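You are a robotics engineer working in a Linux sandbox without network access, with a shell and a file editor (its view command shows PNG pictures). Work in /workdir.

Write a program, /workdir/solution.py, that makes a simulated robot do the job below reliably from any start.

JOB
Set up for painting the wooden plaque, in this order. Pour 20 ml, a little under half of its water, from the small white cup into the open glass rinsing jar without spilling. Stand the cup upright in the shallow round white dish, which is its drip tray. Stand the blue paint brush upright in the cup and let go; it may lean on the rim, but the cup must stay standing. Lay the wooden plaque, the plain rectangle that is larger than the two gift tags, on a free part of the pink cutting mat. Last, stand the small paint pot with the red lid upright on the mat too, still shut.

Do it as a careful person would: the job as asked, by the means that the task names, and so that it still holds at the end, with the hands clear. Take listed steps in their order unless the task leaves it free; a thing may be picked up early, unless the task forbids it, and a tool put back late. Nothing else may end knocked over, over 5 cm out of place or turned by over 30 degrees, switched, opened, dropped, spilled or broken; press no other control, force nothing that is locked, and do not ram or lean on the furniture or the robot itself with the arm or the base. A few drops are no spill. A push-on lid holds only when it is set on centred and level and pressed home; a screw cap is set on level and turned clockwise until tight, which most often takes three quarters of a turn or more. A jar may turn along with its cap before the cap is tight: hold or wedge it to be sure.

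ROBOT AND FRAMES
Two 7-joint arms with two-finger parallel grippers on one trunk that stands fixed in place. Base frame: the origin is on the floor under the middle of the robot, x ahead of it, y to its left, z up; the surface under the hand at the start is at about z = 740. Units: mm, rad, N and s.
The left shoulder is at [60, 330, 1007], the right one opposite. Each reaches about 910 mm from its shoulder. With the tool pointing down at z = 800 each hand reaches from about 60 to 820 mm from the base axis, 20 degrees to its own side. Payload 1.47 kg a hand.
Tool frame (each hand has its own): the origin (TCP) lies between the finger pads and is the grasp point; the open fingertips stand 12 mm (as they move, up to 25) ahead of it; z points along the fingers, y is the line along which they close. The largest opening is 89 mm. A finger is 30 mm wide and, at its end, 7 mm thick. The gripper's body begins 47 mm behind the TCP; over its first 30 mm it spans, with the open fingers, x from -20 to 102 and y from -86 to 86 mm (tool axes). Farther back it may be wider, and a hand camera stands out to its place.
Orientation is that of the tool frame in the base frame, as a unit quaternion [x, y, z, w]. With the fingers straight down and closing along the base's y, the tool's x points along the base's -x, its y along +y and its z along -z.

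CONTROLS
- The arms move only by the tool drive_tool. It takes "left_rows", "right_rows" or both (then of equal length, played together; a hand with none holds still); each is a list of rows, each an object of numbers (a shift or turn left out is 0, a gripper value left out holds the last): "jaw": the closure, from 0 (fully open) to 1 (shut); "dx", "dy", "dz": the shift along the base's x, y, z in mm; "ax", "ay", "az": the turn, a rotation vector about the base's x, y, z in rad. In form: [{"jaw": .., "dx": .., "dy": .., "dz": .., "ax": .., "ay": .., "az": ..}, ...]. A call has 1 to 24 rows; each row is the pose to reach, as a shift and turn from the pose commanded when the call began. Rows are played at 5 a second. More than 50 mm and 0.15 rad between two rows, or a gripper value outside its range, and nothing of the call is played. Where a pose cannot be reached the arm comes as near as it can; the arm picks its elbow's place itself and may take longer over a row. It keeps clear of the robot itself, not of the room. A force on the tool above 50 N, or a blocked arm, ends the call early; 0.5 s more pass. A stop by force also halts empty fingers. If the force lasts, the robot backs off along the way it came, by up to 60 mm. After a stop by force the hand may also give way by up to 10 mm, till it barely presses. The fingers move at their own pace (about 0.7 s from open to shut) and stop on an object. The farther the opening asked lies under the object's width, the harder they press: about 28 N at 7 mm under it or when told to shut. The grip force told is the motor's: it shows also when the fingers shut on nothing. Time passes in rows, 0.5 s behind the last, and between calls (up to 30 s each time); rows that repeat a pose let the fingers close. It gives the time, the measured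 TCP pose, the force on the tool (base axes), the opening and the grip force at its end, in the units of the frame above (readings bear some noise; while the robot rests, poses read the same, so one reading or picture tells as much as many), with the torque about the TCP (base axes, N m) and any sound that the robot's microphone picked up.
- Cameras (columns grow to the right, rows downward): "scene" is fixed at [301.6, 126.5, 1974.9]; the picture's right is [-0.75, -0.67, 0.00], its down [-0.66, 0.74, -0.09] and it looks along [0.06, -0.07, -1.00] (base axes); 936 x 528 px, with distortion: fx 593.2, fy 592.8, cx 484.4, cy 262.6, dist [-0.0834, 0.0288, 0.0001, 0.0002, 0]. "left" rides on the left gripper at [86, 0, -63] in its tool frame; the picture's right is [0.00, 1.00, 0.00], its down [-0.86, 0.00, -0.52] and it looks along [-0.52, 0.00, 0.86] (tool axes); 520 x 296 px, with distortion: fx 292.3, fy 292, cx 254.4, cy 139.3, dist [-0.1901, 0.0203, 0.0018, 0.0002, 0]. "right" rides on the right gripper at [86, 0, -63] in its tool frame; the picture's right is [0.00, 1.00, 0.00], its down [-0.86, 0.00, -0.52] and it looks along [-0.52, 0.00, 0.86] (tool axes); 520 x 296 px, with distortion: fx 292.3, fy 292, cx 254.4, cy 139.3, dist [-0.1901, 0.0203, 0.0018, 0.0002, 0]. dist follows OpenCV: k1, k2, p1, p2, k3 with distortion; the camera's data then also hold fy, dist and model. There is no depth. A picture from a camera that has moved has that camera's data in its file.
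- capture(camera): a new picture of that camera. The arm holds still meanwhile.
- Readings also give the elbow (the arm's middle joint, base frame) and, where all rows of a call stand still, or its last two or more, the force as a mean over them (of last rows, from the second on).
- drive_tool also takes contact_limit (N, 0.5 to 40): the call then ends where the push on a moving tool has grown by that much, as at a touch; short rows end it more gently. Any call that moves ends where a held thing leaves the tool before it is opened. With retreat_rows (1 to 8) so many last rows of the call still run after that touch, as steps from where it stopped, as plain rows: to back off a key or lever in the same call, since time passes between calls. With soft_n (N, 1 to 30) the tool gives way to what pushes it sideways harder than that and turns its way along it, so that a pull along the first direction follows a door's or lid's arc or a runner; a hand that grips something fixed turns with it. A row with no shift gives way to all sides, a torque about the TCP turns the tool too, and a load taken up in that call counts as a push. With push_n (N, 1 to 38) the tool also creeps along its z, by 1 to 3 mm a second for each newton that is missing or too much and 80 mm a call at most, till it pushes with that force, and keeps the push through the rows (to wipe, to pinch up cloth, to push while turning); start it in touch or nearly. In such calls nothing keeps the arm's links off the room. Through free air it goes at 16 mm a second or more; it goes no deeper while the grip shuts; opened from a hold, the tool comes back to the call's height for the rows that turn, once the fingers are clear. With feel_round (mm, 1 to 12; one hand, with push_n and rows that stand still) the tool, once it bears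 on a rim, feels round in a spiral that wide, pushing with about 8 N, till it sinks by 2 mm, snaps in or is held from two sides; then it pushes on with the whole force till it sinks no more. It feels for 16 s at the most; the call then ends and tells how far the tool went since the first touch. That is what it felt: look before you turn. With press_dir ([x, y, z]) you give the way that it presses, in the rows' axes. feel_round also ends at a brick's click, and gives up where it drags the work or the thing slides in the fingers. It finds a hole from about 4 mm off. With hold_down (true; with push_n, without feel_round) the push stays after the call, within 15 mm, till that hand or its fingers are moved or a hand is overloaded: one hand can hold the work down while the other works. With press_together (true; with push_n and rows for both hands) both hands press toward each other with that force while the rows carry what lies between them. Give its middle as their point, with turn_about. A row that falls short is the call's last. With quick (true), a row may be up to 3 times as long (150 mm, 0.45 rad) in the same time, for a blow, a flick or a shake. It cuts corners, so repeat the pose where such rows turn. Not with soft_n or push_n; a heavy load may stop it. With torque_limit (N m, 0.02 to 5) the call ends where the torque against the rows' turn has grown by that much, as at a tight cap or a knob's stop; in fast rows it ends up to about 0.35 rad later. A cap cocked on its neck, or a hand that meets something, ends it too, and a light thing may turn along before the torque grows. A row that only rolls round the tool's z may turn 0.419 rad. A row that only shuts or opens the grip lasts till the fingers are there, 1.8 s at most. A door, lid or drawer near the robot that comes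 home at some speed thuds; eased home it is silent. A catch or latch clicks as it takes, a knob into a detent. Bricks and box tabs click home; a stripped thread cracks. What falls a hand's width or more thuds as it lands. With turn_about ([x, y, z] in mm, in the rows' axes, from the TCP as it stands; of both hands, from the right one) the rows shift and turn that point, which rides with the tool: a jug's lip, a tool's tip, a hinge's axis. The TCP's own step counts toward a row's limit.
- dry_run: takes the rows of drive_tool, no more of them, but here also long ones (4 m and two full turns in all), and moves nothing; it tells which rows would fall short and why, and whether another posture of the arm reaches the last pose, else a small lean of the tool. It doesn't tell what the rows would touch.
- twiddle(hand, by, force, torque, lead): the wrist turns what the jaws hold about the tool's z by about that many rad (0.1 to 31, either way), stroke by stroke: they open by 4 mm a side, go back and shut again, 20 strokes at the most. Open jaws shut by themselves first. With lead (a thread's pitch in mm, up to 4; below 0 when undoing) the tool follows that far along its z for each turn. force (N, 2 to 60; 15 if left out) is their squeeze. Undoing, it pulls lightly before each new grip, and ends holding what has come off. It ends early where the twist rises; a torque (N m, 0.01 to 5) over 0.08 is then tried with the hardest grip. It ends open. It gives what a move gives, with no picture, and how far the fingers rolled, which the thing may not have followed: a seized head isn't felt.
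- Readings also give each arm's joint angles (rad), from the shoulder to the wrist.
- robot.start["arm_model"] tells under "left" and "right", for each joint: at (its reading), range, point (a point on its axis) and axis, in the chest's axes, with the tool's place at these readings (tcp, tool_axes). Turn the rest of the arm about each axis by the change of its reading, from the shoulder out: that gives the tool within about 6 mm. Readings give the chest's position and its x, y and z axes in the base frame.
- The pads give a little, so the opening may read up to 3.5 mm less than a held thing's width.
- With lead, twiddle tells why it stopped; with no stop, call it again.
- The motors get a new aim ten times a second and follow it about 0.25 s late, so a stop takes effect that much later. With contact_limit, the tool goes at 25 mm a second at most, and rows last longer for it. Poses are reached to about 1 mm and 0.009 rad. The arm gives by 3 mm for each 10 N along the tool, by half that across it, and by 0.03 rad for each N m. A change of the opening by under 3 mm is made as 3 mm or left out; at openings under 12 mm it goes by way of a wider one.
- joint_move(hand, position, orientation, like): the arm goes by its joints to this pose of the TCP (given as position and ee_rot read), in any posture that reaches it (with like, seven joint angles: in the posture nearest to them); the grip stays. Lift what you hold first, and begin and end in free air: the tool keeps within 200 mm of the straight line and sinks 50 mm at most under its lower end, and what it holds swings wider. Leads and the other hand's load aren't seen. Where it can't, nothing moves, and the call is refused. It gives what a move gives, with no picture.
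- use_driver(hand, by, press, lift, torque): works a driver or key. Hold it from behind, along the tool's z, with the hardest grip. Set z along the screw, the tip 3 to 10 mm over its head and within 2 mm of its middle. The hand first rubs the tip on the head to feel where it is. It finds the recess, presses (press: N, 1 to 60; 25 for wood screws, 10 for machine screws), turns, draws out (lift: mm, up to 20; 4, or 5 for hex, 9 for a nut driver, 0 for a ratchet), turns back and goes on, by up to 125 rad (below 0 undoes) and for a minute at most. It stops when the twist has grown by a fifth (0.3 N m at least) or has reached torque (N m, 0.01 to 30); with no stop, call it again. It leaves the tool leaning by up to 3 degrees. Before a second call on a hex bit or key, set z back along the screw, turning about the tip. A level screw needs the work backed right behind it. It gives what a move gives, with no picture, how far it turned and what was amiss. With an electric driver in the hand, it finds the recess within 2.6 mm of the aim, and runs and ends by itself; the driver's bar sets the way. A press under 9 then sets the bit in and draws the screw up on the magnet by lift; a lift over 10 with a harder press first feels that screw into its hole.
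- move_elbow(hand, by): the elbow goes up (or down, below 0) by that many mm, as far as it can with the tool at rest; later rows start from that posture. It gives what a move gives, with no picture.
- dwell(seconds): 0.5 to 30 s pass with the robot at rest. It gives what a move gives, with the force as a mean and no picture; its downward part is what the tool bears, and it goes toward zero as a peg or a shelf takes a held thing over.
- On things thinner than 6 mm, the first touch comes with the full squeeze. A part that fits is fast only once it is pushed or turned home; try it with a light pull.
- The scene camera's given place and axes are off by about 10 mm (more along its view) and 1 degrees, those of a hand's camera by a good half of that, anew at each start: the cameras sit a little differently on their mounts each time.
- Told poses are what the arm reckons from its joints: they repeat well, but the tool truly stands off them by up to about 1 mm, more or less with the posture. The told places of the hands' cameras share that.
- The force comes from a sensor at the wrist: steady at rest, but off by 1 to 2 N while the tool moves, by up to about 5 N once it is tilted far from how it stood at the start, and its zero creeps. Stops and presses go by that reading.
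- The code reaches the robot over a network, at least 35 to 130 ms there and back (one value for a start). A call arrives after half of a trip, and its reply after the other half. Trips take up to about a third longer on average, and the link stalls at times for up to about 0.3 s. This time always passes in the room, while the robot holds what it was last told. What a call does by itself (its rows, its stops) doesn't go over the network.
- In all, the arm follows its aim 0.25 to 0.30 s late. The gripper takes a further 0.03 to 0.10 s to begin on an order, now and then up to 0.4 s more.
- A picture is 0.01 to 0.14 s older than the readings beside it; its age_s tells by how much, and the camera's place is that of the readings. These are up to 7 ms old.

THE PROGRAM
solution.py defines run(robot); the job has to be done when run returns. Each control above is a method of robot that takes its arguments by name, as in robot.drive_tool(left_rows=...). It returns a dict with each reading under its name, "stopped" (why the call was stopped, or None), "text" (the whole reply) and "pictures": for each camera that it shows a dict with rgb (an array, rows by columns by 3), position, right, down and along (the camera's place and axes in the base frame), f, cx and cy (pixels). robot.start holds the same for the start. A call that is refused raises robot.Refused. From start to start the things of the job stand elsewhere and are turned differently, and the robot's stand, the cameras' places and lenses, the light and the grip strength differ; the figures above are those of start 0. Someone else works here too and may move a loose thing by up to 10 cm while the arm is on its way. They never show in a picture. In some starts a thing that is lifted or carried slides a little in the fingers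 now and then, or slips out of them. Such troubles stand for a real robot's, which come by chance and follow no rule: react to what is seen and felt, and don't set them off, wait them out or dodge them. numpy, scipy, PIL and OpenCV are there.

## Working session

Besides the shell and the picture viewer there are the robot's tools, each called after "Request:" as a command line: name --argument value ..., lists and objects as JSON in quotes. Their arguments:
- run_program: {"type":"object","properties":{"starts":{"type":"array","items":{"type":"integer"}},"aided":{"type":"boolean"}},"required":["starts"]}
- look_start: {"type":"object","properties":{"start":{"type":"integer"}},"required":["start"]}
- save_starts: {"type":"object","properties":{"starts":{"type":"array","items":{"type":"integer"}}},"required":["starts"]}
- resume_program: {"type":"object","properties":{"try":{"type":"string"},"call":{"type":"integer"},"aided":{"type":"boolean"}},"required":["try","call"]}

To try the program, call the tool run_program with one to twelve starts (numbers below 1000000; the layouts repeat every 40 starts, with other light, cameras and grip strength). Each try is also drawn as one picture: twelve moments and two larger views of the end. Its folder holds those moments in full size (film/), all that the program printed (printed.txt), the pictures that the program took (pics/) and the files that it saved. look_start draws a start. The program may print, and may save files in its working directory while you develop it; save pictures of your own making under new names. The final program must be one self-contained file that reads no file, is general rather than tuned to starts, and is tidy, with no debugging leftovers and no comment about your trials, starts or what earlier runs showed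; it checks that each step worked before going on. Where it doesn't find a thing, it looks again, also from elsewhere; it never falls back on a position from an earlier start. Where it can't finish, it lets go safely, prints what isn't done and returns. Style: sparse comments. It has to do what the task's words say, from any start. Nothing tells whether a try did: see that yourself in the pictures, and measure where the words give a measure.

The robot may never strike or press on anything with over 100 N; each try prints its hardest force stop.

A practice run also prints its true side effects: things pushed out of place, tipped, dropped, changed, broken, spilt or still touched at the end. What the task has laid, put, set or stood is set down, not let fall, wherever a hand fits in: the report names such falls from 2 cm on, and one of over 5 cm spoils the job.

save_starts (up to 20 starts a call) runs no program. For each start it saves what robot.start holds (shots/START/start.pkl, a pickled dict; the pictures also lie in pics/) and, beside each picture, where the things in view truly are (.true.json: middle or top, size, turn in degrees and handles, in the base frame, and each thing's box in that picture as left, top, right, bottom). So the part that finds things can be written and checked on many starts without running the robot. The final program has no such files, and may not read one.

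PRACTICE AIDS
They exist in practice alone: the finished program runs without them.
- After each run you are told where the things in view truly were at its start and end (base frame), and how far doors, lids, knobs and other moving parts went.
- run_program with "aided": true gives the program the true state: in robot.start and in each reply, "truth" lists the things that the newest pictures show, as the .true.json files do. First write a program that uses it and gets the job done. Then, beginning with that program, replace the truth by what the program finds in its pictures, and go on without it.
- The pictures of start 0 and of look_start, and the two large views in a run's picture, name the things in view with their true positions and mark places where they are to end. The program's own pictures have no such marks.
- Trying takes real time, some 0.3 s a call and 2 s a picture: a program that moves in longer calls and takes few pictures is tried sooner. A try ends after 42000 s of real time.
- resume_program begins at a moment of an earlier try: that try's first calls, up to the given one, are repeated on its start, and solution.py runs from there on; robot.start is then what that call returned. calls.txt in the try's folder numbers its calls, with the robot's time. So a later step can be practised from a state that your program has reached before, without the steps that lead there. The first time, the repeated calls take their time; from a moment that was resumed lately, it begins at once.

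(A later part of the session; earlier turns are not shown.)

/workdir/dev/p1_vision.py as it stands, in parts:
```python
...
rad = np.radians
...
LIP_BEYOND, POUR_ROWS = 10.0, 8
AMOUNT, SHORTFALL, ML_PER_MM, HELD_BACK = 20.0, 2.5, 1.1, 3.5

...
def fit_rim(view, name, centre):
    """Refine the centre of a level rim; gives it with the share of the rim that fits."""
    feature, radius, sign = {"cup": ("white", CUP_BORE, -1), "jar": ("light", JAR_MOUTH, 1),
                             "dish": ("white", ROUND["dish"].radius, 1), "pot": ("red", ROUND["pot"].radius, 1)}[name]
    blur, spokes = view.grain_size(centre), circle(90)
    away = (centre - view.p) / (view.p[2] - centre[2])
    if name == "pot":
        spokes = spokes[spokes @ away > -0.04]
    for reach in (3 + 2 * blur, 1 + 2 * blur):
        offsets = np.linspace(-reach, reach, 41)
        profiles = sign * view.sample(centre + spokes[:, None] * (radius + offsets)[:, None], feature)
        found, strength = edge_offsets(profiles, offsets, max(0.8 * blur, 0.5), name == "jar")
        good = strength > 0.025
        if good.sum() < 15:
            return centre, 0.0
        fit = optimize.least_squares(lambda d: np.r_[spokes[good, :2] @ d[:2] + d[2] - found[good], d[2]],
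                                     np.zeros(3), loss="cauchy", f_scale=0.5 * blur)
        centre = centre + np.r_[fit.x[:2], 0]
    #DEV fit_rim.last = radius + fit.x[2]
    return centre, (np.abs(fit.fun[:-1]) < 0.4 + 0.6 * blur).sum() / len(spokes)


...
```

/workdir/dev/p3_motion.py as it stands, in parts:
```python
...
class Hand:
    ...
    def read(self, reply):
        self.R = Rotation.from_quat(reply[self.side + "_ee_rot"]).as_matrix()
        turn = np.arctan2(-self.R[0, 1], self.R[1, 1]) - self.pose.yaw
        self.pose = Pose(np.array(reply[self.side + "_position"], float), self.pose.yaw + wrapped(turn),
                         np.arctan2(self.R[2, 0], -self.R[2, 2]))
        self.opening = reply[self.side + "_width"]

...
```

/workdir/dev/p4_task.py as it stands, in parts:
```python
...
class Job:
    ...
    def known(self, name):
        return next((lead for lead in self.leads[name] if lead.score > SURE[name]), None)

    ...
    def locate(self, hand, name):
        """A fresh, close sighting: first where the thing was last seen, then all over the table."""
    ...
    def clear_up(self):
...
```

```bash
cd /workdir/dev; cat p4_task.py | head -420
```

```text
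# ---------------------------------------------------------------- the job

class Job:
    def __init__(self, robot):
        self.robot = robot
        self.hands = self.left, self.right = Hand(robot, "left"), Hand(robot, "right")
        self.leads = {name: [] for name in NAMES}
        self.base = dict.fromkeys(NAMES, TABLE)
        self.mat = np.empty((0, 3))
        self.handle = self.full = self.grip = None
        self.poured = self.allowance = 0.0

    def other(self, hand):
        return self.left if hand is self.right else self.right

    def held(self):
        return [hand.load.name for hand in self.hands if hand.load]

    # Knowing where things are

    def note(self, view, names=NAMES):
        """Take in what a view shows; gives the things that it shows for sure."""
        sure = {}
        for name in names:
            if name not in self.held() and not (name == "brush" and self.handle is not None):
                sightings = find(view, name, self.base[name])
                if sightings and sightings[0].score > SURE[name] and view.grain_size(sightings[0].at) < 1.7:
                    sure[name], self.leads[name] = sightings[0], sightings[:1]
                elif not self.known(name):
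                    doubtful = [s._replace(score=min(s.score, SURE[name])) for s in sightings]
                    self.leads[name] = sorted(self.leads[name] + doubtful, key=lambda s: -s.score)
        return sure

    def known(self, name):
        return next((lead for lead in self.leads[name] if lead.score > SURE[name]), None)

    def posts(self, hand, without=()):
        """What a hand has to keep clear of, as upright cylinders."""
        posts = [[*self.other(hand).pose.p[:2], np.inf, 125]]
        for name, leads in self.leads.items():
            if leads and name not in (*without, *self.held()):
                at, angle, _ = leads[0]
                if name in ROUND:
                    posts.append([*at, ROUND[name].radius])
                else:
                    runs, radius = ((-20, 20), 38) if name == "plaque" else (range(-85, 86, 17), 8)
                    posts += [[*(at + run * heading(angle)), radius] for run in runs]
        if self.handle is not None:
            posts += [[*point, 12] for point in self.handle]
        return np.array(posts)

    def survey(self, hand):
        """Look over the hand's side of the table from several sides, which also calibrates its camera."""
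        self.begin(hand)
        views = []
        for farther in (0, 40):
            for x, y, distance, yaw, lean in SURVEY:
                target = np.array([x + farther, hand.sign * y, TABLE])
                pose = hand.looking(target, distance, hand.sign * rad(yaw), rad(lean))
                if hand.can_follow([pose]):
                    hand.move(pose)
                    views.append(hand.view())
            mount = calibrate(views)
            if mount is not None:
                break
        else:
            raise Snag(f"the {hand.side} camera's pictures don't agree")
        hand.mount, points = mount, plane_grid(WORK_AREA, TABLE + MAT_TOP, 10.0)
        for view in views:
            view.correct(mount)
            self.note(view)
            self.mat = np.concatenate([self.mat, points[bare_mat(view, points)]])

    def look(self, hand, target, distance, lean=None, keep_off=None):
        """A view of a place; past the load, if there is one."""
        if lean is None:
            lean = hand.pose.lean if hand.load else rad(20)
        yaws = [hand.pose.yaw, *hand.yaws(target, period=rad(30))]
        if keep_off is not None:
            yaws = [yaw for yaw in yaws if abs(wrapped(yaw - keep_off)) > 1]
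        aside = 0.25 * distance * (self.held() == ["brush"])
        self.approach(hand, [[hand.looking(target, distance, yaw, lean).aside(aside)] for yaw in yaws])
        return hand.view()

    def locate(self, hand, name):
        """A fresh, close sighting: first where the thing was last seen, then all over the table."""
        for target, distance in self.places_to_look(hand, name):
            try:
                sure = self.note(self.look(hand, target, distance))
                if name in sure and (distance > CLOSE or np.linalg.norm((sure[name].at - target)[:2]) > 50):
                    sure = self.note(self.look(hand, sure[name].at, CLOSE))
            except OutOfReach:
                continue
            if name in sure:
                return sure[name]
        raise (Snag if hand.load else OutOfReach)(f"the {hand.side} hand does not find the {name}")

    def places_to_look(self, hand, name):
        tried = []

        def leads():
            for lead in self.leads[name][:1 if hand.load else 4]:
                if all(np.linalg.norm(lead.at - at) > 40 for at in tried):
                    tried.append(lead.at)
                    yield from ((lead.at, distance) for distance in (CLOSE, FAR))

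        yield from leads()
        self.leads[name] = [lead._replace(score=0.0) for lead in self.leads[name][:1]]
        if not hand.load:
            self.note(View(self.robot.capture(camera="scene")["pictures"]["scene"]), [name])
            yield from leads()
            last = tried[0] if tried else hand.pose.p
            grid = box((280, 520), hand.sign * np.arange(-170, 600, 160), [TABLE])
            for target in sorted(grid, key=lambda at: np.linalg.norm(at - last)):
                yield target, FAR
            yield from leads()

    # Getting about

    def route(self, hand, goal, then=()):
        """A way up, across and down to the goal that clears the known things and that the arm can follow."""
        start, shape, posts = hand.pose, hand.shape(), self.posts(hand)
        middle = Pose(*((a + b) / 2 for a, b in zip(start, goal)))
        floor = CRUISE if not hand.load and np.linalg.norm((goal.p - start.p)[:2]) > 60 else TABLE
        for low in sorted({max(pose.p[2], floor) for pose in (start, goal)}, reverse=True):
            for via in ([], [middle.shifted(110 * heading(hand.bearing(middle.p)))]):
                for z in np.arange(low, low + 260, 10):
                    legs = [pose.at_height(max(z, pose.p[2])) for pose in (start, *via, goal)]
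                    shapes = (pose.point(shape) for a, b in zip(legs, legs[1:]) for pose in between(a, b, 25, 0.25))
                    if all(clearance(points, posts) > 12 and points[:, 2].min() > TABLE + 15 for points in shapes):
                        way = [pose for pose in legs if min(np.linalg.norm(pose.p - e.p) for e in (start, goal)) > 2]
                        if hand.can_follow([*way, goal, *then]):
                            return [*way, goal]
                        break
        return None

    def approach(self, hand, plans, costs=None, shape=None, without=()):
        """Of several lists of poses, pick one with much room and little strain, and go to its first pose."""
        shape, posts = hand.shape() if shape is None else shape, self.posts(hand, without)
        ranked = []
        for k, plan in enumerate(plans):
            gap = hand.room(plan, shape, posts)
            if gap > 1:
                ranked.append((hand.strain(plan[0]) + 3 * max(25 - gap, 0) + (costs[k] if costs else 0), k))
        for _, k in sorted(ranked)[:24]:
            way = self.route(hand, plans[k][0], plans[k][1:])
            if way:
                hand.move(*way)
                return plans[k]
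        raise OutOfReach(f"the {hand.side} hand has no free way")

    def withdraw(self, hand, goal):
        if np.linalg.norm(hand.pose.p - goal.p) > 10:
            if hand.pose.p[2] < FREE_AIR:
                inward = hand.ready.p - hand.pose.p
                plans = [[hand.pose._replace(lean=lean).shifted(share * inward).at_height(FREE_AIR + 5)]
                         for share in (0, 0.3, 0.6, 1) for lean in (hand.pose.lean, 0.0)]
                self.approach(hand, plans, [20 * k for k in range(len(plans))])
            hand.fold(goal)

    def begin(self, hand):
        """Start a step with the other hand out of the way and this one in an easy posture."""
        self.withdraw(self.other(hand), self.other(hand).rest)
        self.withdraw(hand, hand.ready)

    # Taking and leaving

    def grasps(self, hand, name, seen, anyhow=False):
        """The poses in which a thing can be taken, each with a cost."""
        if name == "cup":
            return [(holding([0, 0, 6], seen.at - 26 * UP, yaw, CUP_LEAN), 0) for yaw in hand.yaws(seen.at)]
        if name == "pot":
            return [(Pose(seen.at - 10 * UP, yaw, rad(lean)), lean) for lean in (0, 20) for yaw in hand.yaws(seen.at)]
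        if name == "plaque":
            period, choices = np.pi, product((0, -20, 20, -36, 36), (0, 20, -20), [0])
        elif anyhow:
            period, choices = np.pi, product((0, -35, 35, -65, 65), (0, 20, -20), [0])
        else:
            period, choices = 2 * np.pi, product((-5, -20), (30, 20), (0, -7, 7, -14, 14))
        foot, choices = np.r_[seen.at[:2], self.base[name]], np.array(list(choices))
        return [(holding([-15 * np.sign(lean), 0, tip_ahead(OPENING[name])], foot + along * heading(seen.angle),
                         yaw, rad(lean)), np.abs([along, lean, skew] - choices[0]) @ [1, 1, 3])
                for along, lean, skew in choices for yaw in hand.yaws(foot, seen.angle + np.pi + rad(skew), period)]

    def hover_over(self, hand, name, seen, anyhow):
        """Go above a grasp and see that the thing is still there; gives the grasp and the latest sighting."""
        for _ in range(4):
            grasps, costs = zip(*self.grasps(hand, name, seen, anyhow))
            without = (name, "dish") if self.base[name] > TABLE + 5 else (name,)
            _, grasp = self.approach(hand, [[g.shifted(HOVER[name] * UP), g] for g in grasps], costs,
                                     hand_shape(OPENING[name]), without)
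            fresh = self.note(hand.view(), [name]).get(name)
            if fresh and np.linalg.norm(fresh.at - seen.at) < 8:
                turn = wrapped(2 * (fresh.angle - seen.angle)) / 2
                if abs(turn) < rad(6):
                    return grasp._replace(yaw=grasp.yaw + turn).shifted(fresh.at - seen.at), fresh
            seen = self.locate(hand, name)
        raise Snag(f"the {name} is not where it was seen")

    def take(self, hand, name, seen, anyhow=False):
        """Shut the fingers on a thing, without lifting it; gives the middle of its top."""
        grasp, seen = self.hover_over(hand, name, seen, anyhow)
        hand.open_to(OPENING[name])
        if name in ROUND:
            hand.move(grasp.at_height(hand.pose.p[2]))
            if hand.move(grasp, step=15, touch=4):
                raise Snag(f"the hand met something on its way to the {name}")
            if name == "cup":
                self.confirm(hand, name, seen.at)
        else:
            above = hand.feel_down(grasp)
            if above is None or above > 4:
                raise Snag(f"the fingertips did not find the table beside the {name}")
            hand.move(hand.pose.shifted(UP * (tip_ahead(WIDTH[name]) - tip_ahead(OPENING[name]) + 1)))
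        hand.open_to(WIDTH[name] - 9)
        if not hand.grips(WIDTH[name]):
            raise Snag(f"the fingers missed the {name}")
        centre = seen.at - hand.R[:, 1] * hand.pose.local(seen.at)[1]
        hand.load = Load(name, hand.pose.local(body(name, centre, hand.pose.yaw)), WIDTH[name], hand.pose)
        return centre

    def confirm(self, hand, name, at):
        """The middle of a round thing's top, which may be partly hidden; it has to be where it was seen."""
        centre, share = fit_rim(hand.view(), name, at)
        if share < 0.25 or np.linalg.norm(centre - at) > 6:
            raise Moved(f"the {name} is not where it was seen")
        return centre

    def bring_to(self, hand, name, plan):
        """Carry the load to a round thing. The plan gives the arguments of an approach to the thing's top."""
        for again in range(4):
            seen = not again and self.known(name) or self.locate(hand, name)
            yaw = self.approach(hand, *plan(seen.at))[0].yaw
            try:
                return self.confirm(hand, name, seen.at), yaw
            except Moved as snag:
                self.setback(snag)
        raise Snag(f"the {name} does not stay where it is seen")

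    def lower(self, hand, pose, slack):
        """Lower the load till it rests, which has to be about where the pose says."""
        above = hand.feel_down(pose)
        if above is None or above > slack:
            raise Snag(f"the {hand.load.name} did not come to rest at the right height")

    def release(self, hand, way=UP):
        name, hand.load = hand.load.name, None
        hand.open_to(min(WIDTH[name] + 20, OPENING[name]))
        hand.move(hand.pose.shifted(60 * way), step=20)
        hand.open_to(FULL_OPENING)

    def move_to(self, hand, centre, places, period):
        """Set a thing just taken down at one of the places: a cost, the middle of its top and a yaw, up to a period."""
        name, top, lean = hand.load.name, hand.pose.local(centre), hand.pose.lean
        hand.move(hand.pose.shifted(30 * UP), step=15)
        poses, costs = zip(*[(holding(top, at, yaw, lean), cost)
                             for cost, at, angle in places for yaw in hand.yaws(at, angle, period)])
        _, goal = self.approach(hand, [[pose.shifted(30 * UP), pose] for pose in poses], costs,
                                hand_shape(WIDTH[name] + 18))
        self.lower(hand, goal, 25)
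        self.leads[name] = [Sighting(goal.point(top), goal.yaw, 1.0)]
        self.release(hand)

    def recover(self, hand):
        """Put any load back where it came from and get the hand clear."""
        hand.straighten()
        if hand.load:
            source = hand.load.source
            self.approach(hand, [[source.shifted(45 * UP)]], without=NAMES)
            hand.move(source.shifted(-7 * UP), step=5, touch=3)
            self.release(hand)
        elif hand.pose.p[2] < CRUISE - 30:
            hand.open_to(hand.opening + 12)
            hand.move(hand.pose.at_height(CRUISE - 25), step=20)
        if hand.opening < FULL_OPENING - 4:
            hand.open_to(FULL_OPENING)
        self.withdraw(hand, hand.rest)

    # The cup

    def read_level(self, hand, seen):
        """The depth of the water below the rim of the standing cup."""
        depths = []
        for lean in (0, 10, 5):
            view = self.look(hand, seen.at, 135, rad(lean))
            fresh = self.note(view, ["cup"]).get("cup")
            if fresh:
                away = fresh.at - view.p
                spokes = heading(np.arctan2(away[1], away[0]) + np.linspace(-0.65, 0.65, 60))
                depths.append(water_depth(view, fresh.at, UP, spokes))
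            seen = fresh or self.locate(hand, "cup")
            depths = [depth for depth in depths if depth]
            if len(depths) > 1 and abs(depths[-1] - depths[-2]) < 1.5:
                return np.mean(depths[-2:]), seen
        raise Snag("the water level in the cup is unclear")

    def cup_in_hand(self, hand):
        """The middle of the held cup's rim in the tool frame; it has to sit much as it was taken."""
        guess = self.grip[0] if self.grip else hand.load.shape[:12].mean(0)
        rim, pitch, share = fit_held_rim(hand.view(masked=False), hand.R, hand.pose.point(guess), CUP_LEAN)
        rim = hand.pose.local(rim)
        self.grip = self.grip or (rim, pitch)
        if share < 0.25 or np.linalg.norm(rim - self.grip[0]) > 9 or abs(pitch - self.grip[1]) > rad(5):
            raise Snag("the cup shifted in the fingers")
        upright = Pose(np.zeros(3), 0.0, CUP_LEAN)
        hand.load = hand.load._replace(shape=upright.local(body("cup", upright.point(rim), 0.0)))
        return rim

    def lift_cup(self, hand, seen):
        self.take(hand, "cup", seen)
        self.grip = None
        self.cup_in_hand(hand)
        hand.move(hand.pose.shifted(30 * UP), step=10)

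    def tip_cup(self, hand, tilt):
        """Tilt the cup about its lip over the jar, and right it again."""
        def lip_over(jar, yaw, angle, beyond=LIP_BEYOND):
            above = ROUND["cup"].height * np.cos(angle) + 6
            return holding(rim + lip, jar - beyond * heading(yaw) + above * UP, yaw, CUP_LEAN - angle)

        def plan(jar):
            return [[lip_over(jar, yaw, 0.0, -40).shifted(10 * UP), lip_over(jar, yaw, 0.0), lip_over(jar, yaw, tilt)]
                    for yaw in hand.yaws(jar)], None, None, ["jar"]

        lip = ROUND["cup"].radius * np.array([np.cos(CUP_LEAN), 0, np.sin(CUP_LEAN)])
        rim = self.cup_in_hand(hand)
        jar, yaw = self.bring_to(hand, "jar", plan)
        rim = self.cup_in_hand(hand)
        try:
            hand.move(*[lip_over(jar, yaw, angle) for angle in np.arange(0, rad(31), rad(5))])
            self.confirm(hand, "jar", jar)
            pouring = [lip_over(jar, yaw, angle) for angle in np.linspace(rad(30), tilt, POUR_ROWS + 1)[1:]]
            hand.follow(pouring + pouring[-1:] * (24 - POUR_ROWS))
        finally:
            angles = np.arange(CUP_LEAN - hand.pose.lean, 0, -rad(7))[1:]
            hand.follow([lip_over(jar, yaw, angle) for angle in (*angles, 0.0)])

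    def stand_cup(self, hand):
        def standing(dish, yaw):
            return holding(rim, np.r_[dish[:2], TABLE + DISH_FLOOR + ROUND["cup"].height], yaw, CUP_LEAN)

        def plan(dish):
            poses = [standing(dish, yaw) for yaw in hand.yaws(dish)]
            return [[pose.shifted(50 * UP), pose] for pose in poses], None, hand.shape(60), ["dish"]

        rim = self.cup_in_hand(hand)
        dish, yaw = self.bring_to(hand, "dish", plan)
        rim = self.cup_in_hand(hand)
        self.lower(hand, standing(dish, yaw), 9)
        self.confirm(hand, "dish", dish)
        self.base["cup"], self.leads["cup"] = TABLE + DISH_FLOOR, [Sighting(standing(dish, yaw).point(rim), 0.0, 1.0)]
        self.release(hand)
        return self.locate(hand, "cup")

    def pour_and_stand(self, hand):
        self.begin(hand)
        for name in ("jar", "dish"):
            self.known(name) or self.locate(hand, name)
        cup, tipped = self.locate(hand, "cup"), False
        for _ in range(4):
            depth, cup = self.read_level(hand, cup)
            self.full = self.full or depth
            self.poured = ML_PER_MM * (depth - self.full)
            short = self.poured < AMOUNT - SHORTFALL
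            if not short and np.linalg.norm((cup.at - self.leads["dish"][0].at)[:2]) < 15:
                return
            self.lift_cup(hand, cup)
            if short:
                self.allowance += tipped * min(AMOUNT - self.poured, 5)
                self.tip_cup(hand, tilt_to_leave(self.full + (AMOUNT + self.allowance) / ML_PER_MM))
                tipped = True
            cup = self.stand_cup(hand)
        raise Snag("too little water left the cup")

    # The brush

    def brush_in_hand(self, hand):
        """The held brush's tip and pitch in the tool frame; it has to sit much as it was taken."""
        pinch, pitch, first = self.grip
        found = brush_in_fingers(hand.view(masked=False), hand.pose, pinch, pitch, first and first[2])
        if found is None or (first and np.linalg.norm(found[0] - first[0]) > 22):
            raise Snag("the brush shifted in the fingers")
        self.grip = pinch, pitch, first or found
        return found[:2]

    def shift_brush(self, hand):
        """Lay the brush, which lies badly for the right hand, a little way off among the other things."""
        self.begin(hand)
        seen = self.locate(hand, "brush")
        points = np.concatenate([body(name, *lead[:2]) for name in NAMES if (lead := self.known(name))])
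        posts, shape = self.posts(self.right, ["brush"])[1:], hand_shape(OPENING["brush"])
        moves = [(np.linalg.norm(shift) / 4 + 15 * abs(turn), seen.at + shift, turn)
                 for shift in box(*[range(-140, 141, 28)] * 2, [0]) for turn in rad(np.arange(-150, 181, 30))]

        def suits(place):
            brush = body("brush", *place[:2])
            return (np.all((brush > points.min(0) - 1) & (brush < points.max(0) + 1)) and clearance(brush, posts) > 25
                    and any(self.right.room([grasp.shifted(130 * UP), grasp], shape, posts) > 15
                            for grasp, cost in self.grasps(self.right, "brush", place) if not cost))

        places = list(islice((move for move in sorted(moves, key=lambda move: move[0])
                              if suits(seen._replace(at=move[1], angle=seen.angle + move[2]))), 16))
        if not places:
            raise Snag("there is no better place for the brush")
        centre = self.take(hand, "brush", seen, anyhow=True)
        self.move_to(hand, centre, [(cost, at, hand.pose.yaw + turn) for cost, at, turn in places], 2 * np.pi)

    def take_brush(self):
        self.begin(self.right)
        self.known("cup") or self.locate(self.right, "cup")
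        return self.take(self.right, "brush", self.locate(self.right, "brush"))

    def stand_brush(self, helper):
        def tip_at(rim, yaw, ahead, above):
            return holding(tip, rim - ahead * heading(yaw) + above * UP, yaw, BRUSH_SLANT - pitch)

        def plan(rim):
            yaws, pots = hand.yaws(rim), [lead.at for lead in self.leads["pot"][:1]]
```

```bash
cd /workdir/dev; cat p4_task.py | tail -n +421; cat tail.py; cat build.sh
```

```text
            costs = [sum(max(170 - np.linalg.norm((rim + 70 * heading(yaw) - pot)[:2]), 0) / 3 for pot in pots)
                     for yaw in yaws]
            plans = [[tip_at(rim, yaw, 20, 14).aside(40), tip_at(rim, yaw, 9, 3 - CUP_DEPTH)] for yaw in yaws]
            return plans, costs, hand_shape(OPENING["brush"])

        hand = self.right
        if self.handle is not None and self.brush_stands():
            return
        try:
            centre = self.take_brush()
        except OutOfReach:
            self.shift_brush(helper)
            centre = self.take_brush()
        level, pinch = hand.pose.front @ hand.R, hand.pose.local(centre)
        self.grip = pinch + level * (-9 - pinch[0]) / level[0], np.pi / 2 - hand.pose.lean, None
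        self.brush_in_hand(hand)
        hand.move(hand.pose.shifted(30 * UP), step=15)
        tip, pitch = self.brush_in_hand(hand)
        rim, yaw = self.bring_to(hand, "cup", plan)
        tip, pitch = self.brush_in_hand(hand)
        hand.move(tip_at(rim, yaw, -4, 14), step=15)
        try:
            hand.move(tip_at(rim, yaw, 9, 3 - CUP_DEPTH), step=5, touch=3)
            if hand.pose.point(tip)[2] > rim[2] - 40:
                raise Snag("the brush met something on its way into the cup")
            self.confirm(hand, "cup", rim)
        except Snag:
            hand.move(tip_at(rim, yaw, -4, 20), step=10)
            raise
        self.handle = rim + np.linspace(0, 115, 6)[:, None] * (UP + 0.55 * heading(yaw))
        self.release(hand, -hand.R[:, 2])
        if not self.brush_stands():
            raise Snag("the brush is not standing in the cup")

    def brush_stands(self):
        """Whether views from two sides show the cup upright with the brush in it."""
        hand, rim = self.right, self.leads["cup"][0].at
        views = [self.look(hand, rim + 30 * UP, 290, rad(10))]
        for _ in range(3):
            views = [views[-1], self.look(hand, rim + 30 * UP, 290, rad(10), keep_off=hand.pose.yaw)]
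            fitted, share = max((fit_rim(view, "cup", rim) for view in views), key=lambda fit: fit[1])
            line, score = standing_brush(views, fitted)
            if share > 0.5 and score > 0.5:
                self.handle = line[8:]
                return True
        self.handle = None
        return False

    # The mat

    def spots_on_mat(self, hand, name):
        """The best free places for a thing: with room all round, and near the arm."""
        if name == "plaque":
            outline, angles = plaque_outline(0.0, 6)[0].reshape(-1, 3), rad(np.arange(0, 180, 10))
            outline = np.concatenate([outline, box((-0.5, 0.5), (-0.5, 0.5), [0]) * PLAQUE])
        else:
            outline, angles = circle(20) * ROUND[name].radius, [0.0]
        if len(self.mat) < 100:
            self.survey(hand)
        if len(self.mat) < 100:
            raise OutOfReach(f"the {hand.side} hand does not find the mat")
        target = np.median(self.mat, 0) - [40, 0, 0]
        views = [self.look(hand, target, FAR, rad(15))]
        views.append(self.look(hand, target, FAR, rad(15), keep_off=hand.pose.yaw))
        spots = free_spots(views, outline, angles)
        if not spots:
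            self.mat = self.mat[:0]
            raise Snag(f"the mat has no room for the {name}")
        rated = [(2 * max(22 - margin, 0) + np.linalg.norm(at - hand.shoulder) / 15, at, angle)
                 for at, angle, margin in spots]
        best = []
        for cost, at, angle in sorted(rated, key=lambda spot: spot[0]):
            if len(best) < 8 and all(np.linalg.norm(at - spot[1]) > 25 for spot in best):
                best.append((cost, at, angle))
        return best

    def put_on_mat(self, hand, name):
        self.begin(hand)
        spots = self.spots_on_mat(hand, name)
        centre = self.take(hand, name, self.locate(hand, name))
        height = (centre[2] - self.base[name]) * UP
        self.move_to(hand, centre, [(cost, at + height, angle) for cost, at, angle in spots],
                     np.pi if name == "plaque" else rad(30))
        self.base[name] = TABLE + MAT_TOP
        if not self.on_mat(hand, name):
            raise Snag(f"the {name} is not on a free part of the mat")

    def on_mat(self, hand, name):
        """Whether a close view shows the thing the right way up with bare mat all round it."""
        view = self.look(hand, self.leads[name][0].at, CLOSE)
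        seen = self.note(view, [name]).get(name)
        if not seen:
            return False
        if name == "plaque":
            points, normals = plaque_outline(seen.angle, 12)
            ring = (points + 4 * normals).reshape(-1, 3)
        else:
            ring = circle(48) * (ROUND[name].radius + 4)
        ring += np.r_[seen.at[:2], TABLE + MAT_TOP]
        view.hide(body(name, seen.at, seen.angle))
        return bare_mat(view, ring).sum() >= max(0.85 * np.isfinite(view.sample(ring, "red")).sum(), 12)

    # The whole

    def setback(self, snag):
        print(f"Setback: {snag}")
        if isinstance(snag, Slipped):
            last = self.leads[snag.name][0]
            self.leads[snag.name] = [Sighting(np.r_[snag.place[:2], last.at[2]], last.angle, 0.0)]

    def review(self, hand):
        """See that what was done earlier still holds, and redo what doesn't."""
        self.begin(self.right)
        if not self.brush_stands():
            self.stand_brush(hand)
        self.begin(self.left)
        for name in ("plaque", "pot"):
            if not self.on_mat(self.left, name):
                self.put_on_mat(self.left, name)

    def attempt(self, step, hand, *arguments, tries=5):
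        """Do a step. After a setback start it afresh, with the other hand if this one can't get there."""
        for left in reversed(range(tries)):
            try:
                if hand.mount is None:
                    self.survey(hand)
                return step(hand, *arguments)
            except (Snag, self.robot.Refused) as snag:
                self.setback(snag)
                self.clear_up()
                if not left:
                    raise
                if isinstance(snag, OutOfReach):
                    hand = self.other(hand)

    def clear_up(self):
        for hand in sorted(self.hands, key=lambda hand: not hand.load):
            for _ in range(3):
                try:
                    self.recover(hand)
                    break
                except (Snag, self.robot.Refused) as snag:
                    self.setback(snag)


def run(robot):
    job = Job(robot)
    steps = [("looking over the table", job.begin, job.left),
             ("pouring 20 ml and standing the cup in the dish", job.pour_and_stand, job.right),
             ("standing the brush in the cup", job.stand_brush, job.right),
             ("laying the plaque on the mat", job.put_on_mat, job.left, "plaque"),
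             ("standing the pot on the mat", job.put_on_mat, job.left, "pot"),
             ("checking that it all holds", job.review, job.right)]
    try:
        while steps:
            job.attempt(*steps[0][1:])
            steps.pop(0)
        print(f"Done; about {job.poured:.1f} ml poured.")
    except (Snag, robot.Refused):
        print("Not done: " + ", ".join(what for what, *_ in steps))
    job.clear_up()


# ======== dev instrumentation
import pickle, time, traceback, functools
np.set_printoptions(precision=1, suppress=True, linewidth=200)
LOG = open("log.txt", "w"); SHOTS = []; DEPTH = [0]; CLOCK = [0.0]; TRUTH = {}
TN = {'cup': 'cup of clean water', 'jar': 'rinsing jar', 'dish': 'bead dish', 'pot': 'paint pot lid', 'plaque': 'wooden plaque', 'brush': 'paint brush'}
def fmt(x):
    if isinstance(x, Pose): return f"<{x.p.round().astype(int)} y{np.degrees(x.yaw):.0f} l{np.degrees(x.lean):.0f}>"
    if isinstance(x, Sighting): return f"S({x.at} a{np.degrees(x.angle):.0f} s{x.score:.2f})"
    if isinstance(x, Hand): return x.side[0].upper()
    if isinstance(x, (View, Job)): return ""
    if isinstance(x, dict): return "{" + ",".join(f"{k}:{fmt(v)}" for k, v in x.items()) + "}"
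    if isinstance(x, (list, tuple)): return "[" + " ".join(map(fmt, x)) + "]" if len(x) < 5 else f"[{len(x)}..{fmt(x[-1])}]"
    if isinstance(x, np.ndarray): return str(x) if x.size < 7 else f"arr{x.shape}"
    if isinstance(x, (float, np.floating)): return f"{x:.2f}"
    return str(x)
def log(*a): print(f"{CLOCK[0]:6.1f}", " " * DEPTH[0] + " ".join(map(str, a)), file=LOG, flush=True)
def trace(owner, name, args=True, enter=False):
    f = owner[name] if isinstance(owner, dict) else getattr(owner, name)
    def g(*a, **k):
        s = name + ("(" + " ".join(fmt(x) for x in a) + (fmt(k) if k else "") + ")" if args else "")
        if enter: log(">", s)
        DEPTH[0] += 1
        try: r = f(*a, **k)
        except Exception as e:
            DEPTH[0] -= 1; log("!!", s, repr(e)); raise
        DEPTH[0] -= 1
        if not enter or r is not None: log(s if not enter else "< " + name, "=", fmt(r))
        return r
    owner.__setitem__(name, g) if isinstance(owner, dict) else setattr(owner, name, g)
for n in "survey locate take lower recover read_level tip_cup pour_and_stand stand_cup shift_brush stand_brush brush_stands put_on_mat on_mat review".split(): trace(Job, n, enter=True)
for n in "note confirm cup_in_hand brush_in_hand spots_on_mat".split(): trace(Job, n)
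trace(Job, "approach", False)
for n in "water_depth fit_held_rim brush_in_fingers standing_brush calibrate tilt_to_leave".split(): trace(globals(), n, False)
class Spy:
    def __init__(s, robot): s.r = robot; s.start = robot.start; s.Refused = robot.Refused; s.job = None
    def __getattr__(s, name):
        def call(**k):
            t0 = time.time(); r = getattr(s.r, name)(**k); CLOCK[0] = r.get("time_s", CLOCK[0])
            if name == "capture":
                cam = k["camera"]; h = getattr(s.job, cam, None)
                SHOTS.append(dict(tag=traceback.extract_stack()[-3].name + "/" + traceback.extract_stack()[-4].name, cam=cam, pic=r["pictures"][cam], truth=r.get("truth"),
                                  **(dict(p=h.pose.p, R=h.R, w=h.opening, mount=h.mount, pose=tuple(h.pose)) if h else {})))
                moved = []
                for t in r.get("truth") or []:
                    c = np.array(t.get("centre", t.get("top")), float); o = TRUTH.get(t["name"])
                    if o is not None and t["name"] in TN.values() and (np.linalg.norm(c - o[0]) > 1.5 or abs(t["tilt"] - o[1]) > 1):
                        moved.append(f"{t['name']}@{c} tilt{t['tilt']} yaw{t['yaw']}" + (f" rel{h.pose.local(c)}" if h and h.load else ""))
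                    TRUTH[t["name"]] = c, t.get("tilt", 0)
                log("pic", len(SHOTS) - 1, cam, *moved)
            elif name == "dry_run":
                if "would fall short" in r["text"]: log("dry no:", r["text"].replace("\n", " | ")[:230])
            else:
                side = "left" if "left_rows" in k or k.get("hand") == "left" else "right"; rows = k.get(side + "_rows", [])
                log(name[:5], side[0].upper(), len(rows), k.get("contact_limit", ""), np.array(r[side + "_position"]), "w", r[side + "_width"], "j", np.array(r[side + "_joint angles"]),
                    *(["F", r[side + "_ft_force"], r["stopped"][:90]] if r["stopped"] else []), *[l for l in r["text"].split("\n") if "sound" in l or "hear" in l], f"{time.time() - t0:.0f}s" if time.time() - t0 > 5 else "")
            return r
        return call
_init = Job.__init__
def _keep(self, robot): robot.job = self; _init(self, robot)
Job.__init__ = _keep
_run = run
def run(robot):
    try: _run(Spy(robot))
    except Exception:
        log(traceback.format_exc()); print(traceback.format_exc()[-600:])
    finally: pickle.dump(SHOTS, open("shots.pkl", "wb"))
#!/bin/bash
cd /workdir/dev; cat p1_vision.py p2_measure.py p3_motion.py p4_task.py "$@" | (if [ $# -gt 0 ]; then sed "s,  #DEV$,,;s,#DEV ,,"; else grep -v "#DEV"; fi) > ../solution.py; python -c "import ast;ast.parse(open('../solution.py').read())"; python -m pyflakes ../solution.py 2>/dev/null | head
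```

```bash
cd /workdir; ls runs | tail -8; ls runs/019_start3; for s in 3 4 5 6 8 10; do echo == $s; cat runs/019_start$s/printed.txt; grep -h "water_depth\|tilt_to" runs/019_start$s/log.txt | cut -c1-80 | tr '\n' ';'; echo; tail -1 runs/019_start$s/calls.txt | cut -c1-100; done
```

```text
018_start1
018_start2
019_start10
019_start3
019_start4
019_start5
019_start6
019_start8
calls.txt
film
film.png
log.txt
pics
printed.txt
shots.pkl
solution.py
== 3
Setback: the fingers missed the plaque
Done; about 21.2 ml poured.
  79.5   water_depth = 16.15;  81.0   water_depth = 15.96;  92.0  tilt_to_leave = 1.14; 124.2   water_depth = 35.40; 125.6   water_depth = 35.25;
241 305.3 s dwell
== 4
Done; about 19.3 ml poured.
  82.3   water_depth = 15.92;  83.8   water_depth = 16.17;  94.8  tilt_to_leave = 1.14; 132.0   water_depth = 33.79; 133.5   water_depth = 33.45;
212 281.4 s dwell
== 5
Setback: the brush slipped out of the fingers
Done; about 21.4 ml poured.
  79.9   water_depth = 16.24;  81.4   water_depth = 16.40;  92.4  tilt_to_leave = 1.14; 125.4   water_depth = 35.93; 126.9   water_depth = 35.69;
240 318.9 s dwell
== 6
Done; about 22.2 ml poured.
  82.1   water_depth = 16.39;  83.8   water_depth = 16.35;  95.3  tilt_to_leave = 1.14; 130.3   water_depth = 36.55; 131.9   water_depth = 36.48;
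212 296.6 s dwell
== 8
Setback: the cup shifted in the fingers
Setback: the brush slipped out of the fingers
Done; about 20.4 ml poured.
  80.3   water_depth = 15.94;  82.4   water_depth = 15.94;  93.5  tilt_to_leave = 1.14; 113.6   water_depth = 15.89; 115.7   water_depth = 15.89; 126.6  tilt_to_leave = 1.14; 158.5   water_depth = 34.53; 160.0   water_depth = 34.44;
267 338.8 s dwell
== 10
Done; about 20.1 ml poured.
  79.6   water_depth = 16.17;  81.9   water_depth = 16.27;  93.4  tilt_to_leave = 1.14; 128.0   water_depth = 34.60; 129.4   water_depth = 34.42;
215 278.9 s dwell
```

View /workdir/runs/019_start3/film.png

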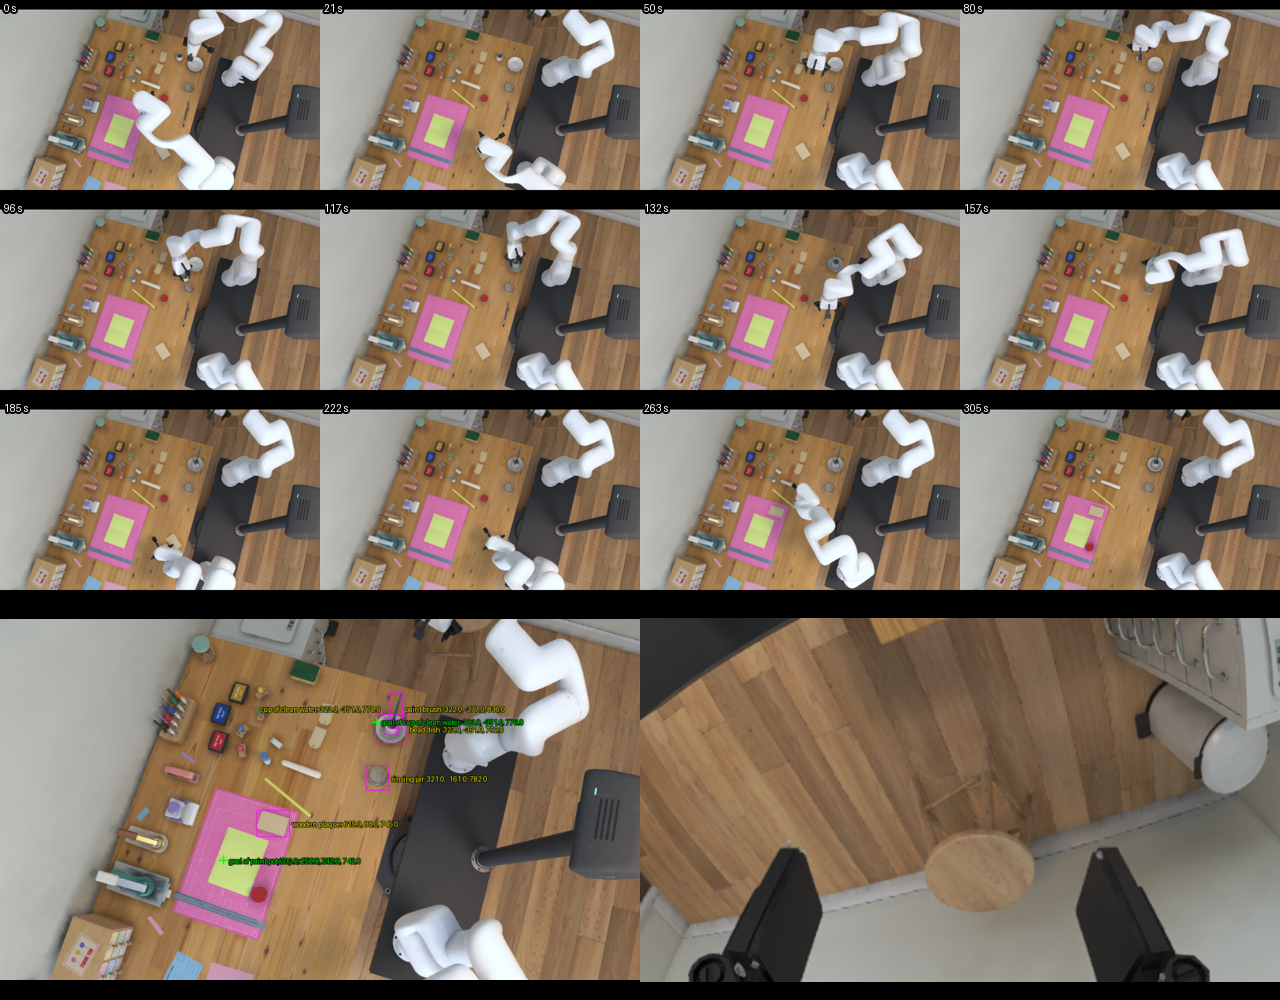

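View /workdir/runs/019_start10/film.png

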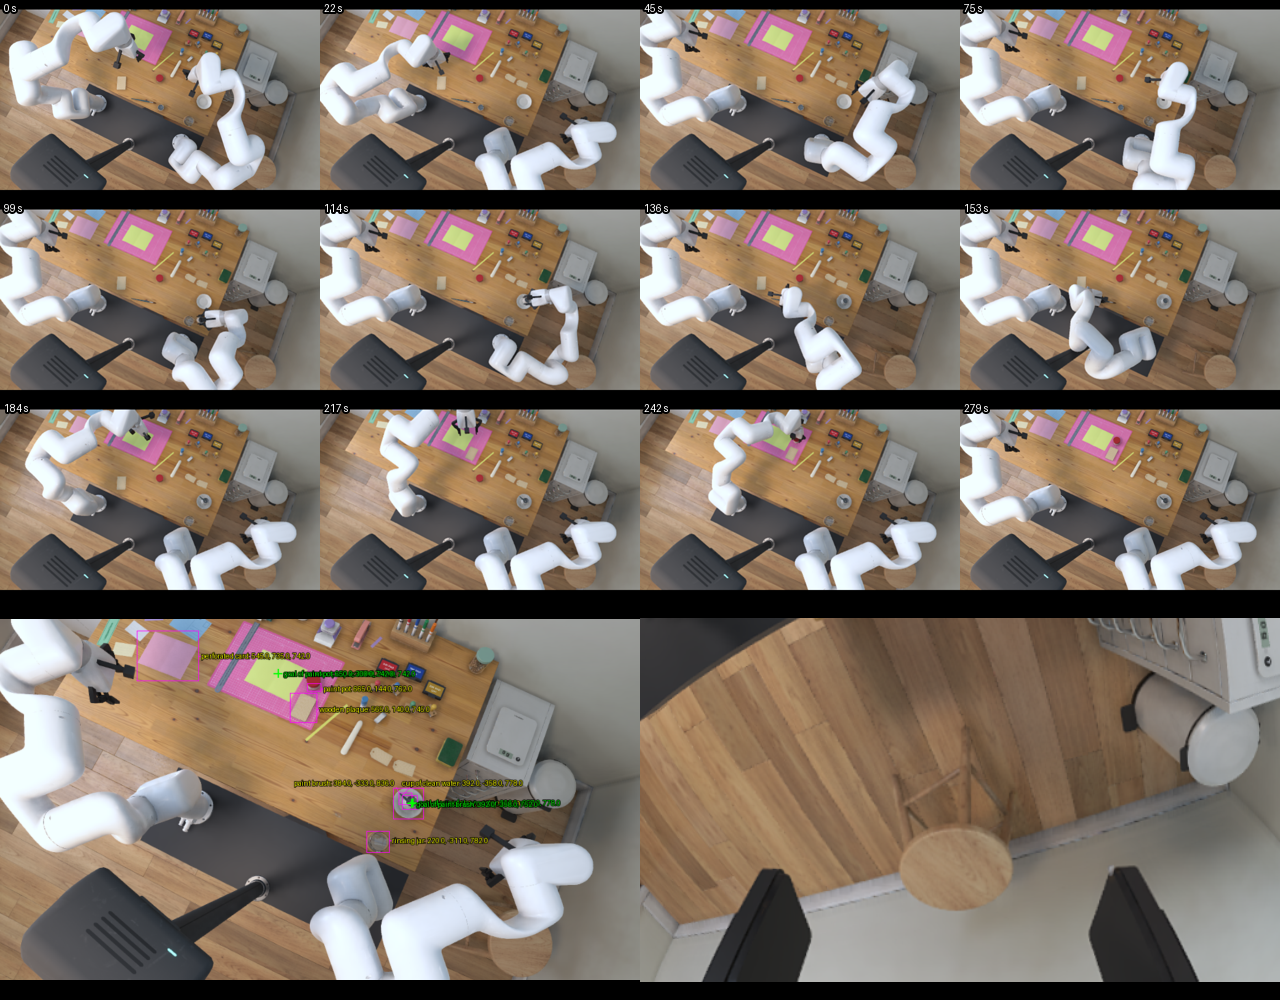

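```bash
cd /workdir/dev; cp p4_task.py p4_run019.bak; python - <<'E'
import re
s=open('p1_vision.py').read()
s=s.replace("    #DEV fit_rim.last = radius + fit.x[2]\n","")
s=s.replace("20.0, 2.5, 1.1, 3.5","20.0, 2.5, 1.1, 3.0")
open('p1_vision.py','w').write(s)
s=open('p4_task.py').read()
def rep(a,b,n=1):
    global s
    assert s.count(a)==n,(a,s.count(a))
    s=s.replace(a,b)
rep("self.handle = self.full = self.grip = None","self.handle = self.full = self.cup_grip = self.brush_grip = None")
rep('''    def places_to_look(self, hand, name):''','''    def recall(self, hand, name):
        return self.known(name) or self.locate(hand, name)

    def places_to_look(self, hand, name):''')
rep("seen = not again and self.known(name) or self.locate(hand, name)","seen = self.locate(hand, name) if again else self.recall(hand, name)")
rep("            self.known(name) or self.locate(hand, name)\n","            self.recall(hand, name)\n")
rep('''        self.known("cup") or self.locate(self.right, "cup")\n''','''        self.recall(self.right, "cup")\n''')
rep("guess = self.grip[0] if self.grip else","guess = self.cup_grip[0] if self.cup_grip else")
rep('''        self.grip = self.grip or (rim, pitch)
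        if share < 0.25 or np.linalg.norm(rim - self.grip[0]) > 9 or abs(pitch - self.grip[1]) > rad(5):''','''        first_rim, first_pitch = self.cup_grip = self.cup_grip or (rim, pitch)
        if share < 0.25 or np.linalg.norm(rim - first_rim) > 9 or abs(pitch - first_pitch) > rad(5):''')
rep("        self.grip = None\n","        self.cup_grip = None\n")
rep("pinch, pitch, first = self.grip","pinch, pitch, first = self.brush_grip")
rep("self.grip = pinch, pitch, first or found","self.brush_grip = pinch, pitch, first or found")
rep("self.grip = pinch + level","self.brush_grip = pinch + level")
rep('''in steps))
    job.clear_up()''','''in steps))
    finally:
        job.clear_up()''')
assert "self.grip" not in s
open('p4_task.py','w').write(s)
E
./build.sh tail.py; awk 'length>120{print FILENAME": "FNR": "length}' p1_vision.py p2_measure.py p3_motion.py p4_task.py
```

```text
(no output)
```

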